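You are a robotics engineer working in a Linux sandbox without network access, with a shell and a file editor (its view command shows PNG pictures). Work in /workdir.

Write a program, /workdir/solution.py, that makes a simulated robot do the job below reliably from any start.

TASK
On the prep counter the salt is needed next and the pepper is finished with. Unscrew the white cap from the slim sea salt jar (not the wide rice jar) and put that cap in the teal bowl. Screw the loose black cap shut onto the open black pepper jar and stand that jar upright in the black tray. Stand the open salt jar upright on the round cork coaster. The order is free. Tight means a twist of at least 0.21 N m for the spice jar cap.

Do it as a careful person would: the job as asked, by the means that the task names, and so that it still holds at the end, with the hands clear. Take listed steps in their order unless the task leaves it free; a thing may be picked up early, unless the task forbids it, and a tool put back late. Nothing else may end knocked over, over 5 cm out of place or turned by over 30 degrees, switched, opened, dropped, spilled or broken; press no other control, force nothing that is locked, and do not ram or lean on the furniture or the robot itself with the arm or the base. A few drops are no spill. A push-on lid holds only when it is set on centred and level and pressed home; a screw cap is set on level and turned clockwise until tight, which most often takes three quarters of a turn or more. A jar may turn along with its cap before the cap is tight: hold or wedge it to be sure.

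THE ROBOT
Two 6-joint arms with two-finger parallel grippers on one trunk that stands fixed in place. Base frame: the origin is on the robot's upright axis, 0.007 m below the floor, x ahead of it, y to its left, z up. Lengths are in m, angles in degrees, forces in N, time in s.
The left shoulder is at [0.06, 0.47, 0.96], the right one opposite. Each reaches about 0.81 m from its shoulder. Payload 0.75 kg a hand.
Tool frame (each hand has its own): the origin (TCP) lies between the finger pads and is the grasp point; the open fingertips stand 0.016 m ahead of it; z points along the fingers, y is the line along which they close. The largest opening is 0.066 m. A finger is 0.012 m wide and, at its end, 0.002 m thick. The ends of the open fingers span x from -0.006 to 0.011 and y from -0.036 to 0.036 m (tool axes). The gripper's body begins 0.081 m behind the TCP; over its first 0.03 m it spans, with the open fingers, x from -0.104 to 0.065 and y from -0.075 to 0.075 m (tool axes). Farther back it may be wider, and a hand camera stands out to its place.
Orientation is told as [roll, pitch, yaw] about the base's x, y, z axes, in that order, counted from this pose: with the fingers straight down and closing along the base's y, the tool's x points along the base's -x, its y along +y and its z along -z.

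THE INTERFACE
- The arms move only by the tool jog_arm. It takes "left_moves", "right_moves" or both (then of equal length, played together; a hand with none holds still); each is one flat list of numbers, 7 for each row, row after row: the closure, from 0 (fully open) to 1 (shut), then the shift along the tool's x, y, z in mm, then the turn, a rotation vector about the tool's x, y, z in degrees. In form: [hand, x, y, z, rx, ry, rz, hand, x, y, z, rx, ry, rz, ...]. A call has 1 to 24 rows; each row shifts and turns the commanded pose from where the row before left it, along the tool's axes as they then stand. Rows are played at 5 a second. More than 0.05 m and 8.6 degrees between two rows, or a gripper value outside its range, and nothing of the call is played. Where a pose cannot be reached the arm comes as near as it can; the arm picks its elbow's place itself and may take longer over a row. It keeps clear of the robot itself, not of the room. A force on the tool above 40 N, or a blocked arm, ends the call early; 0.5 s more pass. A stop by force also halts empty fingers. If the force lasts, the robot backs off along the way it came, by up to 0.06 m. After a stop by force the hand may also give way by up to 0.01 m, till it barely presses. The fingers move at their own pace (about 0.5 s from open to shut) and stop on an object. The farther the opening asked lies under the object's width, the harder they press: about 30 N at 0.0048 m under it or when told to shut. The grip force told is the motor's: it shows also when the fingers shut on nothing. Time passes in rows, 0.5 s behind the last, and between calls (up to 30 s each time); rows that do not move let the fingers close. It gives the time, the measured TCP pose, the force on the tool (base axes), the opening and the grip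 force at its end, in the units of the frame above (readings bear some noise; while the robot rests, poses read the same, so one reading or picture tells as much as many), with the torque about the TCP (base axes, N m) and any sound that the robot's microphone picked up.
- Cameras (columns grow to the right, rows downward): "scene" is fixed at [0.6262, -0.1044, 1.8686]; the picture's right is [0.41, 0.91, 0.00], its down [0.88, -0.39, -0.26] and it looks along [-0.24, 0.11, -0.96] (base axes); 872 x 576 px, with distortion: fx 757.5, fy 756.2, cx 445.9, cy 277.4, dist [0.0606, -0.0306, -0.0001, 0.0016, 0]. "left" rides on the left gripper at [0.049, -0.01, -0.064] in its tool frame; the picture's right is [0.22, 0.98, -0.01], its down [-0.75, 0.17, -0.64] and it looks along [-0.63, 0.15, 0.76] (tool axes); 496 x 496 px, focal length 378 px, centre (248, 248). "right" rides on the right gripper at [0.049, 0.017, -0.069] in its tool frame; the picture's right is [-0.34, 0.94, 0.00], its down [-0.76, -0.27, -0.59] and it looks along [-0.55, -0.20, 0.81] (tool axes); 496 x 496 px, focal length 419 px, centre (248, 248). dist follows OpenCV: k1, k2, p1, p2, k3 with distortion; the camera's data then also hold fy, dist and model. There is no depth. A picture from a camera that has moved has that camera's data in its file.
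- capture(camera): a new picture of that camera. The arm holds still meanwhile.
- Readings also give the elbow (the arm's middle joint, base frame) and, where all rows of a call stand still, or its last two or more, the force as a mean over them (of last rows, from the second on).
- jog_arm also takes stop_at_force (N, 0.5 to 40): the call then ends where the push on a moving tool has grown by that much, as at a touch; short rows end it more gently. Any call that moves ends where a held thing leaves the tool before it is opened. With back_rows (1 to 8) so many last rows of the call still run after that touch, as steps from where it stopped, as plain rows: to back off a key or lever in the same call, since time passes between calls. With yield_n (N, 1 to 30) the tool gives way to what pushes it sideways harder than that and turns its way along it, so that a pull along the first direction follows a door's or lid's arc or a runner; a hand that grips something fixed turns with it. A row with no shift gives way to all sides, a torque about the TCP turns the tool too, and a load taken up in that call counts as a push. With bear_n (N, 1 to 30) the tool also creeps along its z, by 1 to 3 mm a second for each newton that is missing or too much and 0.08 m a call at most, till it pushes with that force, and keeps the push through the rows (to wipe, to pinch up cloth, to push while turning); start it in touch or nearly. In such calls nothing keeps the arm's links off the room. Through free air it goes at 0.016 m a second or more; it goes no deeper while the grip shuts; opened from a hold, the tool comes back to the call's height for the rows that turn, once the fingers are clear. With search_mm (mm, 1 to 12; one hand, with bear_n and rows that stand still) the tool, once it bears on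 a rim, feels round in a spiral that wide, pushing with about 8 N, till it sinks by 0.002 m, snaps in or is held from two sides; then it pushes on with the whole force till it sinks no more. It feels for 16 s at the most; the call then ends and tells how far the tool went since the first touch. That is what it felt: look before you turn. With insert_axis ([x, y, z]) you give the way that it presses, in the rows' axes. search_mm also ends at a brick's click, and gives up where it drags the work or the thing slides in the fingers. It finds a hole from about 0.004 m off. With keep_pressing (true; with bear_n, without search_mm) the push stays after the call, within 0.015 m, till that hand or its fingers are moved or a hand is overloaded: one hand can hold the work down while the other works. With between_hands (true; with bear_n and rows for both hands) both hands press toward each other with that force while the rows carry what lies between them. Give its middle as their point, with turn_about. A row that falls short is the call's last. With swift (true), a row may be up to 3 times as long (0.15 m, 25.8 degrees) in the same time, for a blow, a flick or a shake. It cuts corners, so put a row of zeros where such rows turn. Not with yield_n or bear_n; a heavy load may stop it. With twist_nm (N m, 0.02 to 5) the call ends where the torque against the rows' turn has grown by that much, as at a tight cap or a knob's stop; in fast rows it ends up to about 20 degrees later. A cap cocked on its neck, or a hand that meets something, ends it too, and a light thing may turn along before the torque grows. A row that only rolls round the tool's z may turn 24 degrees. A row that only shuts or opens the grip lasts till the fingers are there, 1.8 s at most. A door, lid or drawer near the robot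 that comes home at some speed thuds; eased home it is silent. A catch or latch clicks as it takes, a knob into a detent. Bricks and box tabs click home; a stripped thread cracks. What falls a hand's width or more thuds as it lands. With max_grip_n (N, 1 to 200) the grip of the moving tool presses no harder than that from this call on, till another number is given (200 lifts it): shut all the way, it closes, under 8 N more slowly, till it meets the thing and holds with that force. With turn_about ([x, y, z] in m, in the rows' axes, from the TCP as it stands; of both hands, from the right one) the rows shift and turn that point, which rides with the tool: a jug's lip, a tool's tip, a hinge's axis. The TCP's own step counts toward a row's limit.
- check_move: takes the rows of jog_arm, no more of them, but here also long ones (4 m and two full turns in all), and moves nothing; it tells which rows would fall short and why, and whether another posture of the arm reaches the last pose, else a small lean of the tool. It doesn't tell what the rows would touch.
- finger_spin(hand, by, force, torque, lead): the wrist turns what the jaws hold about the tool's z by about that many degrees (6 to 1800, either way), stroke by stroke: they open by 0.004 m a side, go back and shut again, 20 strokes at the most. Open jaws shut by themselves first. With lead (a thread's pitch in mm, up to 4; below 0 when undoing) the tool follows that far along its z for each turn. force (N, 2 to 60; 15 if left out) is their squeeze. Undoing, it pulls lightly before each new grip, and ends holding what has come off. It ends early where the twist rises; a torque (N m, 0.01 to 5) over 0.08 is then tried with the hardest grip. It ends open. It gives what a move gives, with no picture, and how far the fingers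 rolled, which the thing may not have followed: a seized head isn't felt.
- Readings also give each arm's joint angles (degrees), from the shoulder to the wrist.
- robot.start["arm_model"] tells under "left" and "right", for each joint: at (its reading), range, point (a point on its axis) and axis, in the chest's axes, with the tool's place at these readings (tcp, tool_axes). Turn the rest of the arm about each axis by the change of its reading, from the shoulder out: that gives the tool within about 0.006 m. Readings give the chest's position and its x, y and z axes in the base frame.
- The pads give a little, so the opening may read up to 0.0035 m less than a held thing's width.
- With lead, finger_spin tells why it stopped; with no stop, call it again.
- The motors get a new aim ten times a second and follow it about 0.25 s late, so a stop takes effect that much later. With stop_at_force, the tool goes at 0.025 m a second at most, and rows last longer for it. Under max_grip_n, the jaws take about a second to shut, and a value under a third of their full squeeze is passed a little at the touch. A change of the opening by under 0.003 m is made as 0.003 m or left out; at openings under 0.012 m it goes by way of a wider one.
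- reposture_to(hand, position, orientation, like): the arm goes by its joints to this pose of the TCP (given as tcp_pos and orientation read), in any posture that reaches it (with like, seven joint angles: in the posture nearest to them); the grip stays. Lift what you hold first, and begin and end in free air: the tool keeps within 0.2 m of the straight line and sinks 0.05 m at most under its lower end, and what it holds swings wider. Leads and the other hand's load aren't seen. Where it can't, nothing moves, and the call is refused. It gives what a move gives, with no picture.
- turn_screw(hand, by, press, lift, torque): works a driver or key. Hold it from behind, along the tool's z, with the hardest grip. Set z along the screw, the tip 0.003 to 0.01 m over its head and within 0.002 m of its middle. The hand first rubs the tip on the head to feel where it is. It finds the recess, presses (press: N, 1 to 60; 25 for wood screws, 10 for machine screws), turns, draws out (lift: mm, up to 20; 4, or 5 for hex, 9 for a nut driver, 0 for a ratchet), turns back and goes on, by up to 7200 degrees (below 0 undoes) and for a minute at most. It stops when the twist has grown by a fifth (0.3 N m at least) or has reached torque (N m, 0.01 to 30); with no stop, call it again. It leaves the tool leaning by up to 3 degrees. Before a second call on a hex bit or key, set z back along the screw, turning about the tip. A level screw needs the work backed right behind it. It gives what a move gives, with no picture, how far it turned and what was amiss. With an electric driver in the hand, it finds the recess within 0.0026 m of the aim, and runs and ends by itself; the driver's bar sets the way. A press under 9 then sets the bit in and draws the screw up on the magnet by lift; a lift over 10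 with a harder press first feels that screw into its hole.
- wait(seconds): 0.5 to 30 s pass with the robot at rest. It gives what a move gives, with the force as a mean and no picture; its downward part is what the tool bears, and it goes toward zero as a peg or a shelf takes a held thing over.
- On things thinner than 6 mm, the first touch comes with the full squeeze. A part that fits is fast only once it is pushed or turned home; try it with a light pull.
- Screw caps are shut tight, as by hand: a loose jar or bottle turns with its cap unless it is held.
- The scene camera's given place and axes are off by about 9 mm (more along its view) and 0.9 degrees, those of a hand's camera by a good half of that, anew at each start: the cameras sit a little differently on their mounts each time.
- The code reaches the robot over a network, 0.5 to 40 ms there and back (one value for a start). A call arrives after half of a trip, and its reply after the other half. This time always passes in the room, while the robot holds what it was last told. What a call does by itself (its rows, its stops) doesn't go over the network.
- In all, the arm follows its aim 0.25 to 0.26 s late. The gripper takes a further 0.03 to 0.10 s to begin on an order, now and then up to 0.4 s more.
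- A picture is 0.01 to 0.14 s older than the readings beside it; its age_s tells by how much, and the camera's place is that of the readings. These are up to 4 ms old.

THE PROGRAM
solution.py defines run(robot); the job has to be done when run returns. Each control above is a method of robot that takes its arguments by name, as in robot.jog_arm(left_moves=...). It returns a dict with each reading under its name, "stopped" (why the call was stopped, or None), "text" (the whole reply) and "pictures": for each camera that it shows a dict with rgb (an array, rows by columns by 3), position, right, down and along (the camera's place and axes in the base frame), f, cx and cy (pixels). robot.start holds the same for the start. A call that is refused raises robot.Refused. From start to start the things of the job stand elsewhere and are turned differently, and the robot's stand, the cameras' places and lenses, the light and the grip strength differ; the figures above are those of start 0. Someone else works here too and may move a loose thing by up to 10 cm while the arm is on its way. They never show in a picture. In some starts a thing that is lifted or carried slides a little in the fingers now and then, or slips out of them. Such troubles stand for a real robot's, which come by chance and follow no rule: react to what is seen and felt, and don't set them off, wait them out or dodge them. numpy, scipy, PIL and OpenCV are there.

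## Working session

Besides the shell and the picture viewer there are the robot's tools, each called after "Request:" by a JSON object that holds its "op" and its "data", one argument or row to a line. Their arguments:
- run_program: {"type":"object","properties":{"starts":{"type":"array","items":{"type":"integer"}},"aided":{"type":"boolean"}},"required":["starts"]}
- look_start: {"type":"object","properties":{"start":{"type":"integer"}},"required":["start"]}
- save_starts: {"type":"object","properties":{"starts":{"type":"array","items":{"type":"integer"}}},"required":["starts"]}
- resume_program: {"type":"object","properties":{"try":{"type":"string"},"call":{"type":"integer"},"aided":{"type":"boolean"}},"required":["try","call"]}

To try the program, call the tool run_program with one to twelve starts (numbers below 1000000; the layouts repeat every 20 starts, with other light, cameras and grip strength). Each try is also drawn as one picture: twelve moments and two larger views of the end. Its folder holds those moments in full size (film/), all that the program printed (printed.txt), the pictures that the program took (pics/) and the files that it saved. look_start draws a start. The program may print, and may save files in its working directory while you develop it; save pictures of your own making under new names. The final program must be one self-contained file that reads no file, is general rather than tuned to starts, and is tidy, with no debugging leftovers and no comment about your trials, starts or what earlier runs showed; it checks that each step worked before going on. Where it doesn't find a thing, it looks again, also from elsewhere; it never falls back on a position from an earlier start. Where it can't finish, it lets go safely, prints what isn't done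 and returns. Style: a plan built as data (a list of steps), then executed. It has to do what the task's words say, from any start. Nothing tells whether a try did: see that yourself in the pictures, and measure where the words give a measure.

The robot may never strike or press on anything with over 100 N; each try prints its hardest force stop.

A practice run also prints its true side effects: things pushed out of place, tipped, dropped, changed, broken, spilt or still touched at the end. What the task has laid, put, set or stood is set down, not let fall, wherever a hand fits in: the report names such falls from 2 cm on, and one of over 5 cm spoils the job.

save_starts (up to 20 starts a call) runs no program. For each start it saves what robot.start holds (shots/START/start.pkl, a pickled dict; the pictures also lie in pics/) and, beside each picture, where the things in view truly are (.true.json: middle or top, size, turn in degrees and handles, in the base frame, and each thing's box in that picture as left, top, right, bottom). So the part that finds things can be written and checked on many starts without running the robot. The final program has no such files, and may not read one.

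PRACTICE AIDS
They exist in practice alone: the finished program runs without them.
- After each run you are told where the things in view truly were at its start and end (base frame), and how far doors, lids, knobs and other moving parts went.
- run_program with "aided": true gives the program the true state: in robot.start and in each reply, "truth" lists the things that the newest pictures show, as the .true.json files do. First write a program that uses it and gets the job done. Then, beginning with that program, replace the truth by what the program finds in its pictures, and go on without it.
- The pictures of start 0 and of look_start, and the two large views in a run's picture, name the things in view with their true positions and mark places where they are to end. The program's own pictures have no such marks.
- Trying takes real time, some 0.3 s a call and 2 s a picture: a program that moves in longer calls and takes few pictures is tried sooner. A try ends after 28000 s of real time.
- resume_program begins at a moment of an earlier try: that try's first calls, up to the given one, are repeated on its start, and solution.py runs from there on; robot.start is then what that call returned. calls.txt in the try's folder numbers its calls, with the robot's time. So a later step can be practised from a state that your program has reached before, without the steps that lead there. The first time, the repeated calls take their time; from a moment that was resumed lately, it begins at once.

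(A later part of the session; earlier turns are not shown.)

```bash
cd /workdir && ls dev runs && wc -l dev/p*.py
```

```text
dev:
base0.py
base1.py
cal1.py
cal2.py
cal_0.pkl
cal_2.pkl
cal_8.pkl
close.py
crops.py
crops2.py
design.py
ed.py
edges.pkl
feat.py
fing.pkl
fing0.py
fing1.py
fric.py
fric2.py
gauge.py
gshape.py
hands.py
lib.py
mkdata.py
p0_trace.py
p1_core.py
p2_arm.py
p3_calib.py
p4_vision.py
p5_room.py
p6_job.py
reg0.py
reg1.py
reg_0.pkl
reg_2.pkl
reg_8.pkl
scenes.pkl
show.py
sing.pkl
sing.py
sing2.py
t.py
t2.py
tdet.py
tmeas.py
tplan.py
tring.py
x10.py
x11.py
x12.py
x13.py
x14.py
x6.py
x7.py
x8.py
x9.py
x_common.py

runs:
002_start0
003_start0
004_start0
004_start2
004_start8
005_start2
006_start11
007_start11
008_start11
009_start11
009_start16
009_start6
010_start11
011_start11
012_start11
013_start11
014_start11
015_start11
016_start11
017_start11
018_start11
020_start11
021_start11
022_start11
023_start11
024_start11
024_start8
    1 dev/p0_trace.py
  166 dev/p1_core.py
  337 dev/p2_arm.py
  163 dev/p3_calib.py
  274 dev/p4_vision.py
  344 dev/p5_room.py
  324 dev/p6_job.py
 1609 total
```

```bash
cd /workdir && cat dev/p0_trace.py dev/p1_core.py dev/p2_arm.py
```

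```text
def trace(*a): print(*a)
"""Open the salt jar, shut the pepper jar and put everything in its place.

One hand holds a jar from the side while the other turns its cap from above.
Lengths are in metres and angles in degrees.
"""
from dataclasses import astuple, dataclass, replace
from functools import lru_cache

import cv2
import numpy as np
from scipy import ndimage
from scipy.optimize import least_squares
from scipy.spatial.transform import Rotation

UP = np.array([0.0, 0.0, 1.0])
ELBOW = np.array([0.0596, 0.0, 0.3])        # seen from the shoulder, upper arm upright
FOREARM = 0.3
WRIST_TO_TCP = 0.1995
FULL_OPENING = 0.066
CAP_OPENING = 0.054
COMPLIANCE = 13.0                           # degrees that a joint gives for each N on a lever of 1 m a degree
JOINT_PLAY = np.array([0.12, 0.95, 0.28, 0.1, 0.22, 0.1])   # friction's share of a joint's lag
WRIST_FRICTION = 0.08                       # N m that a turning wrist reads with nothing against it
WRIST_GIVE = 4.0                            # degrees by which it trails for each N m
EASY_STRETCH = 0.53                         # of the wrist; beyond it friction reads as a large force
FULL_STRETCH = 0.597
JOINT_RANGE = np.array([[-100, -60, 24, -150, -90, -168], [100, 66, 155, 150, 123, 168]])
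LEAST_DIP = 24.0                            # of a hand that reaches down for a thing
HOLDING_DIP = 12.0                          # of a hand that holds a jar under the other hand
NIMBLE_JOINTS = [0, 4]                      # waist and wrist, which follow small changes best
COUNTER_GUESS = 0.9                         # where the search for the counter's height begins

# The three outline edges of a finger near its tip: tool axes, y counted from the pad.
FINGER_EDGES = np.array([[[15.9, 17.9, -20.7], [8.8, 2.5, 14.8]],
                         [[7.3, -0.1, 16.5], [-2.0, -0.2, 16.2]],
                         [[-1.9, 0.0, 14.8], [-14.5, 3.4, -20.7]]]) / 1000


class Setback(Exception):
    """A step did not work out, but may on another try."""


class Impossible(Exception):
    """A step cannot be done."""


# ---------------------------------------------------------------- geometry

def turn(vector):
    return Rotation.from_rotvec(vector, degrees=True).as_matrix()


def turn_vector(matrix):
    return Rotation.from_matrix(matrix).as_rotvec(degrees=True)


def cos_sin(angle):
    return np.cos(np.radians(angle)), np.sin(np.radians(angle))


def about_y(angle):
    c, s = cos_sin(angle)
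    return np.array([[c, 0, s], [0, 1, 0], [-s, 0, c]])


def about_z(angle):
    c, s = cos_sin(angle)
    return np.array([[c, -s, 0], [s, c, 0], [0, 0, 1]])


def length(vector):
    return np.linalg.norm(vector, axis=-1)


def at_height(xy, z):
    xy = np.asarray(xy, float)[..., :2]
    return np.concatenate([xy, np.broadcast_to(z, xy.shape[:-1])[..., None]], -1)


def circle(radius, z=0.0, count=48):
    return at_height(radius * np.stack(cos_sin(np.arange(count) * 360 / count), -1), z)


def ramp(value, zero, one):
    return np.clip((value - zero) / (one - zero), 0, 1)


def grid(*axes):
    return np.stack(np.meshgrid(*axes, indexing="ij"), -1)


def lattice(*axes):
    return grid(*axes).reshape(-1, len(axes))


# ---------------------------------------------------------------- pictures

def sample(image, pixels):
    return ndimage.map_coordinates(image, [pixels[..., 1], pixels[..., 0]], order=1, mode="nearest")


class View:
    """A picture with the place and the lens of its camera."""

    def __init__(self, picture):
        self.rgb = np.ascontiguousarray(picture["rgb"], np.uint8)
        self.grey = self.rgb.astype(np.float32).mean(2)
        self.position = np.array(picture["position"], float)
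        axes = np.c_[picture["right"], picture["down"], picture["along"]]
        self.axes = Rotation.from_matrix(axes).as_matrix()
        self.lens = np.array([[picture["f"], 0, picture["cx"]],
                              [0, picture.get("fy", picture["f"]), picture["cy"]], [0, 0, 1.0]])
        self.distortion = np.array(picture.get("dist", np.zeros(5)), float)
        self.clear = np.ones(self.grey.shape, np.float32)    # 0 where the robot hides the room

    def pixels(self, local):
        """Pixels of points given in the camera's own axes."""
        depth = np.maximum(local[..., 2], 1e-3)
        x, y = local[..., 0] / depth, local[..., 1] / depth
        if self.distortion.any():
            k1, k2, p1, p2, k3 = self.distortion
            r2 = np.minimum(x * x + y * y, 1.0)
            gain = 1 + r2 * (k1 + r2 * (k2 + r2 * k3))
            x, y = (x * gain + 2 * p1 * x * y + p2 * (r2 + 2 * x * x),
                    y * gain + 2 * p2 * x * y + p1 * (r2 + 2 * y * y))
        return np.stack([x, y], -1) * np.diag(self.lens)[:2] + self.lens[:2, 2]

    def project(self, points):
        return self.pixels((points - self.position) @ self.axes)

    def inside(self, pixels, margin=2):
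        size = np.array(self.grey.shape[::-1])
        return ((pixels >= margin) & (pixels < size - 1 - margin)).all(-1)

    def sees(self, points):
        pixels = self.project(points)
        return self.inside(pixels) & (sample(self.clear, pixels) > 0.99)

    def hide(self, corners):
        """Mark what a convex solid covers as out of sight."""
        local = (corners - self.position) @ self.axes
        if local[:, 2].max() > 0.02:
            outline = cv2.convexHull(np.clip(self.pixels(local), -20000, 20000).astype(np.int32))
            cv2.fillConvexPoly(self.clear, outline, 0)
            cv2.polylines(self.clear, [outline], True, 0, 9)

    def unwarp(self, image, points):
        """The image as it falls on a grid of points in the room."""
        pixels = np.clip(self.project(points), -9, 9999).astype(np.float32)
        return cv2.remap(image, pixels, None, cv2.INTER_LINEAR)


def strongest_edges(image, pixels, normals, reach):
    """Where the image rises most steeply along each normal, and by how much."""
    steps = np.arange(-reach, reach + 0.01, 0.2)
    along = normals[..., None, :]
    line = pixels[..., None, :] + steps[:, None] * along
    rise = sample(image, line + along) - sample(image, line - along)
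    return pixels + steps[rise.argmax(-1)][..., None] * normals, rise.max(-1)


def soften(errors):
    """Errors in standard deviations, flattened so that outliers count little."""
    return errors / (1 + (errors / 2) ** 2) ** 0.4


# ---------------------------------------------------------------- the arms

def finger_solids(opening):
    """The corners of both fingers, in tool axes."""
    finger = np.r_[lattice([-0.003, 0.01], [0.0, 0.0025], [0.016]),
                   lattice([-0.026, 0.036], [0.005, 0.03], [-0.05]),
                   lattice([-0.026, 0.044], [0.005, 0.03], [-0.075])] + [0, opening / 2, 0]
    return [finger, finger * [1, -1, 1]]


RAIL = lattice([-0.033, 0.033], [-0.075, 0.075], [-0.103, -0.081])
BRACKET = np.r_[lattice([-0.104], [-0.023, 0.023], [-0.101]), lattice([-0.114, -0.03], [-0.023, 0.023], [-0.119, -0.14])]
HOUSING = lattice([-0.035, 0.035], [-0.035, 0.035], [-0.26, -0.103])
CUBE = lattice([-1, 1], [-1, 1], [-1, 1])


def least_turns(levers, shift):
    """The smallest turns of joints with these levers that shift the TCP by about that much."""
    return levers.T @ np.linalg.solve(levers @ levers.T + 1.5e-6 * np.eye(3), shift)


@dataclass(frozen=True)
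class Pose:
    """A tool pose. The fingers point away from the shoulder, `skew` degrees to the left and `dip` downward."""
    position: np.ndarray
    dip: float = 90.0
    roll: float = 0.0
    skew: float = 0.0

    def towards(self, other, share):
        return Pose(*[own + share * (its - own) for own, its in zip(astuple(self), astuple(other))])

    def shifted(self, shift):
        return replace(self, position=self.position + shift)

    def raised(self, height):
        return self.shifted(height * UP)


class Arm:
    """One arm: its kinematics, its calibration and its moves."""

    def __init__(self, robot, name, readings):
        self.robot, self.name, self.readings = robot, name, readings
        self.side = 1 if name == "right" else -1
        self.signs = np.array([self.side, 1, 1, self.side, 1, self.side])
        self.told_shoulder = np.add(robot.start["arm_model"][name]["point"][1], readings["chest position"])
        self.shift = np.zeros(3)            # the shoulder's true place less the one that is told
        self.offsets = np.zeros(6)          # true joint angles less those that are read
        self.mount_error = np.zeros(6)      # the camera's true shift and turn on its bracket
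        self.aim = self.joints()
        self.heading = np.zeros(6)          # the way that each joint last went
        self.opening = FULL_OPENING
        self.goal = Pose(self.frame()[0], roll=self.aim[5])
        self.home = Pose(np.array([0.3, self.told_shoulder[1], 1.15]))
        self.stopped = None
        self.load = None                    # what it carries, with the foot in tool axes
        self.grip = None                    # the pose in which it took that
        view = View(robot.start["pictures"][name])
        position, axes = self.read_frame()
        self.mount = axes.T @ (view.position - position), axes.T @ view.axes

    @property
    def shoulder(self):
        return self.told_shoulder + self.shift

    def read(self, what):
        return np.array(self.readings[f"{self.name}_{what}"], float)

    def read_frame(self):
        axes = Rotation.from_euler("xyz", self.read("orientation"), degrees=True).as_matrix()
        return self.read("tcp_pos"), axes @ about_y(180)

    def chain(self, joints):
        """Elbow, wrist and tool axes at these joint angles."""
        upper = about_z(joints[0]) @ about_y(joints[1])
        lower = upper @ about_y(joints[2])
        elbow = self.shoulder + upper @ ELBOW
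        axes = lower @ about_z(joints[3]) @ about_y(joints[4]) @ about_z(joints[5])
        return elbow, elbow + FOREARM * lower[:, 2], axes

    def forward(self, joints):
        _, wrist, axes = self.chain(joints)
        return wrist + WRIST_TO_TCP * axes[:, 2], axes

    def levers(self, joints):
        """How far the TCP goes for one degree of each joint."""
        return np.array([self.forward(joints + step)[0] - self.forward(joints - step)[0]
                         for step in np.eye(6) / 2]).T

    def joints(self):
        """The joint readings, sharpened by the finer reading of the TCP."""
        joints = self.read("joint angles")[[0, 1, 3, 4, 5, 6]] * self.signs
        miss = self.read("tcp_pos") + self.shift - self.forward(joints)[0]
        return joints + least_turns(self.levers(joints), miss)

    def frame(self):
        """The tool's true position and axes."""
        return self.forward(self.joints() + self.offsets)

    def true_mount(self, error):
        return self.mount[0] + error[:3], turn(error[3:]) @ self.mount[1]

    def camera_frame(self, told, joints):
        """The camera's true position and axes, from those that its picture tells."""
        read_position, read_axes = self.forward(joints)
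        position, axes = self.forward(joints + self.offsets)
        told_axes = told[1] @ self.mount[1].T
        position = position + told[0] + self.shift - told_axes @ self.mount[0] - read_position
        axes = axes @ read_axes.T @ told_axes
        shift, tilt = self.true_mount(self.mount_error)
        return position + axes @ shift, axes @ tilt

    def misreading(self):
        """How far the TCP is from where it is read while the hand hangs straight ahead."""
        joints = np.array([0, 0, 90, 0, 90, 0])
        return self.forward(joints + self.offsets)[0] - self.forward(joints)[0] + self.shift

    def hand_solids(self, opening):
        camera = self.mount[0] - 0.018 * self.mount[1][:, 2] + 0.01 * CUBE
        return finger_solids(opening) + [RAIL, BRACKET, HOUSING, camera]

    @lru_cache
    def skin(self, opening):
        """Points all over the hand, in tool axes."""
        shares = np.linspace(0, 0.5, 5)[:, None, None, None]
        points = np.concatenate([(corners + shares * (corners[:, None] - corners)).reshape(-1, 3)
                                 for corners in self.hand_solids(opening)])
        return points[np.unique(np.round(points / 0.008), axis=0, return_index=True)[1]]

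    def solids(self):
        """The corners of the arm's parts as it stands: the fingers first."""
        position, axes = self.frame()
        elbow, wrist, _ = self.chain(self.joints() + self.offsets)
        thickness = 0.04 * CUBE @ about_z(self.bearing(wrist)).T
        return ([position + part @ axes.T for part in self.hand_solids(self.read("width")) + [RAIL + 0.02 * UP]]
                + [np.r_[elbow + thickness, end + thickness] for end in (wrist, self.shoulder)])

    def bearing(self, position):
        away = np.asarray(position)[..., :2] - self.shoulder[:2]
        return np.degrees(np.arctan2(away[..., 1], away[..., 0]))

    def axes_at(self, pose):
        return about_z(self.bearing(pose.position) + pose.skew) @ about_y(90 + pose.dip) @ about_z(pose.roll)

    def wrist_at(self, pose):
        return pose.position - WRIST_TO_TCP * self.axes_at(pose)[:, 2]

    def inverse(self, pose):
        """The true joint angles for a pose. The wrist is bent upward for nearly level fingers, else downward."""
        wrist = self.wrist_at(pose)
        waist, away = self.bearing(wrist), wrist - self.shoulder
        upper, crook = length(ELBOW), np.arctan2(ELBOW[0], ELBOW[2])
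        bend = np.arccos(np.clip((away @ away - upper ** 2 - FOREARM ** 2) / (2 * upper * FOREARM), -1, 1))
        lean = (np.arctan2(length(away[:2]), away[2])
                - np.arctan2(FOREARM * np.sin(bend), upper + FOREARM * np.cos(bend)))
        hand = (about_z(waist) @ about_y(np.degrees(lean + bend))).T @ self.axes_at(pose)
        way = 1 if pose.dip > (HOLDING_DIP + LEAST_DIP) / 2 else -1
        return np.r_[waist, np.degrees([lean - crook, bend + crook,
                                        np.arctan2(way * hand[1, 2], way * hand[0, 2]),
                                        way * np.arccos(min(hand[2, 2], 1)),
                                        np.arctan2(way * hand[2, 1], -way * hand[2, 0])])]

    def stretch(self, pose):
        """How far the wrist is from the shoulder."""
        return length(self.wrist_at(pose) - [self.shoulder, self.told_shoulder]).max()

    def reaches(self, pose):
        """Whether a pose leaves elbow and wrist bent, as they must be for the readings to hold."""
        joints = self.inverse(pose) - self.offsets
        return (self.stretch(pose) < FULL_STRETCH and abs(joints[4]) > 20
                and ((JOINT_RANGE[0] < joints) & (joints < JOINT_RANGE[1])).all())

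    def above(self, pose, height):
        """A pose over another, with less dip where the elbow would else have to straighten."""
        stretch, pose = max(self.stretch(pose), EASY_STRETCH) + 1e-6, pose.raised(height)
        if pose.dip <= LEAST_DIP or self.stretch(pose) <= stretch:
            return pose
        dips = np.linspace(LEAST_DIP, pose.dip, 15)
        return replace(pose, dip=np.interp(stretch, [self.stretch(replace(pose, dip=dip)) for dip in dips], dips))

    def call(self, control, **arguments):
        try:
            reply = control(**arguments)
        except self.robot.Refused as refusal:
            reply = {"stopped": f"refused ({refusal})"}
        self.readings.update(reply)
        self.stopped = reply["stopped"]
        if self.stopped or "out of reach" in reply["text"]:
            self.aim, self.heading = self.joints(), np.zeros(6)
            return False
        return True

    def play(self, aims, **options):
        """Lead the motors through these joint angles. Tells whether they got to the end."""
        closure = float(np.clip(1 - self.opening / FULL_OPENING, 0, 1))
        for first in range(0, len(aims), 24):
            rows = []
            for aim in aims[first:first + 24]:
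                (start, axes), (end, end_axes) = self.forward(self.aim), self.forward(aim)
                rows += [closure, *(1000 * axes.T @ (end - start)), *turn_vector(axes.T @ end_axes)]
                self.aim = aim
            if not self.call(self.robot.jog_arm, **{f"{self.name}_moves": [float(v) for v in rows]}, **options):
                return False
        return True

    def advance(self, changes, trim=0.0, **options):
        """Turn the joints by one change after another, taking up the friction where one reverses."""
        aims = [self.aim]
        for change in changes:
            heading = np.where(abs(change) > 0.02, np.sign(change), self.heading)
            aims.append(aims[-1] + change + trim / len(changes) + (heading - self.heading) * JOINT_PLAY)
            self.heading = heading
        return self.play(aims[1:] + aims[-1:], **options)

    def swing(self, pose):
        """Go to a pose by the joints, through free air."""
        aim = self.inverse(pose) - self.offsets
        position, axes = self.forward(aim)
        angles = Rotation.from_matrix(axes @ about_y(180)).as_euler("xyz", degrees=True)
        heading, self.goal = np.clip(aim - self.aim, -1, 1), pose
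        for _ in range(2):
            if self.call(self.robot.reposture_to, hand=self.name, position=(position - self.shift).tolist(),
                         orientation=angles.tolist(), like=np.insert(aim * self.signs, 2, 0).tolist()):
                self.aim, self.heading = aim, heading
                self.play([aim])
                return
        self.fall_short()

    def glide(self, pose, pace=0.015):
        """Go to a pose on a straight line, `pace` metres a row."""
        start, self.goal = self.goal, pose
        angle = length(np.subtract(astuple(pose)[1:], astuple(start)[1:]))
        count = int(np.ceil(max(length(pose.position - start.position) / pace, angle / 4.5, 1)))
        path = [self.inverse(start.towards(pose, share)) for share in np.linspace(0, 1, count + 1)]
        stray = self.stray(start.raised(max(self.frame()[0][2] - start.position[2], 0)))
        if not self.advance(np.diff(path, axis=0), stray):
            self.fall_short()

    def stray(self, pose):
        """By how much the joints miss a pose."""
        return self.inverse(pose) - self.joints() - self.offsets

    def fall_short(self):
        self.goal = self.pose()
        raise Setback(f"the {self.name} arm fell short: {self.stopped or 'out of reach'}")

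    def pose(self):
        """The goal, with the position and dip that the tool truly has."""
        position, axes = self.frame()
        ahead, _, up = axes[:, 2] @ about_z(self.bearing(position) + self.goal.skew)
        return replace(self.goal, position=position, dip=np.degrees(np.arctan2(-up, ahead)))

    def step_down(self, pose, step):
        """Sink by a step towards a pose, correcting what is amiss sideways."""
        now = self.pose()
        height = now.position[2] - pose.position[2]
        level, below = self.above(pose, height), self.above(pose, height - step)
        change = self.inverse(below) - self.inverse(level)
        if step > 0.01:
            change += 0.7 * self.stray(level)
        else:
            levers = self.levers(self.inverse(now))[:, NIMBLE_JOINTS]
            change[NIMBLE_JOINTS] += 0.75 * least_turns(levers, level.position - now.position)
        self.heading = np.clip(self.heading + change / JOINT_PLAY, -1, 1)
        if not self.play([self.aim + change] * 2):
            self.fall_short()
        trace("   descend", self.name, round(step * 1000, 1), round((self.frame()[0][2] - now.position[2] + step) * 1000, 1), ((self.frame()[0] - pose.position) * 1000).round(1), round(self.pose().dip - below.dip, 1), self.read("ft_force"))
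        self.goal = self.above(pose, self.frame()[0][2] - pose.position[2])

    def descend(self, pose, height, feel=0.0):
        """Come straight down to a height above a pose in ever shorter steps, and `feel` farther.

        Tells whether something held the tool back.
        """
        friction = 7.0
        for _ in range(70):
            left = self.frame()[0][2] - pose.position[2] - height
            if left < 0.0007 - feel:
                return False
            self.step_down(pose, np.clip(left / 2.5, 0.0016, 0.02))
            force = self.read("ft_force")[2]
            if force > friction + (4 if feel and left < 0.002 else 10):
                return True
            if left > 0.002:
                friction = max(friction, min(force, friction + 1))
        raise Setback(f"the {self.name} hand does not come down")

    def reach_down(self, pose, height=0.0):
        if self.descend(pose, height) and self.frame()[0][2] > pose.position[2] + 0.004:
            raise Setback(f"the {self.name} hand met something on its way down")

    def rise(self, pose):
        """Go up to a pose, in spite of the friction."""
        for _ in range(5):
            self.glide(pose, pace=0.008)
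            if self.frame()[0][2] > pose.position[2] - 0.003:
                return

    def press(self, force):
        """Bear down on what the hand grips by about that many newtons more."""
        self.play([self.aim - COMPLIANCE * force * share * self.levers(self.inverse(self.goal))[2]
                   for share in (0.25, 0.5, 0.75, 1, 1)])

    def set_opening(self, opening, force=200):
        self.opening = opening
        self.play([self.aim] * 3, max_grip_n=force)
        return float(self.read("width"))

    def take(self, thing):
        """Count a gripped thing as the load. The fingers have drawn it to their middle."""
        position, axes = self.frame()
        self.load, self.grip = replace(thing, foot=axes.T @ (thing.foot - position) * [1, 0, 1]), self.goal

    def carried(self):
        position, axes = self.frame()
        return replace(self.load, foot=position + axes @ self.load.foot)

    def placing(self, foot):
        """The pose that stands the load on another foot."""
        pose = replace(self.grip, position=foot)
        return pose.shifted(-self.axes_at(pose) @ self.load.foot)

    def bears(self):
        """Whether a load is still between the fingers."""
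        if self.load and self.set_opening(0) < self.load.kind.radius / 2:
            self.load = None
        return self.load is not None

    def roll_to(self, roll, pace=20, **options):
        """Turn the wrist alone. Tells whether it got there."""
        count = int(np.ceil(max(abs(roll - self.goal.roll) / pace, 1)))
        change = np.eye(6)[5] * (roll - self.goal.roll) / count
        self.goal = replace(self.goal, roll=roll)
        return self.advance([change] * count, **options)
```

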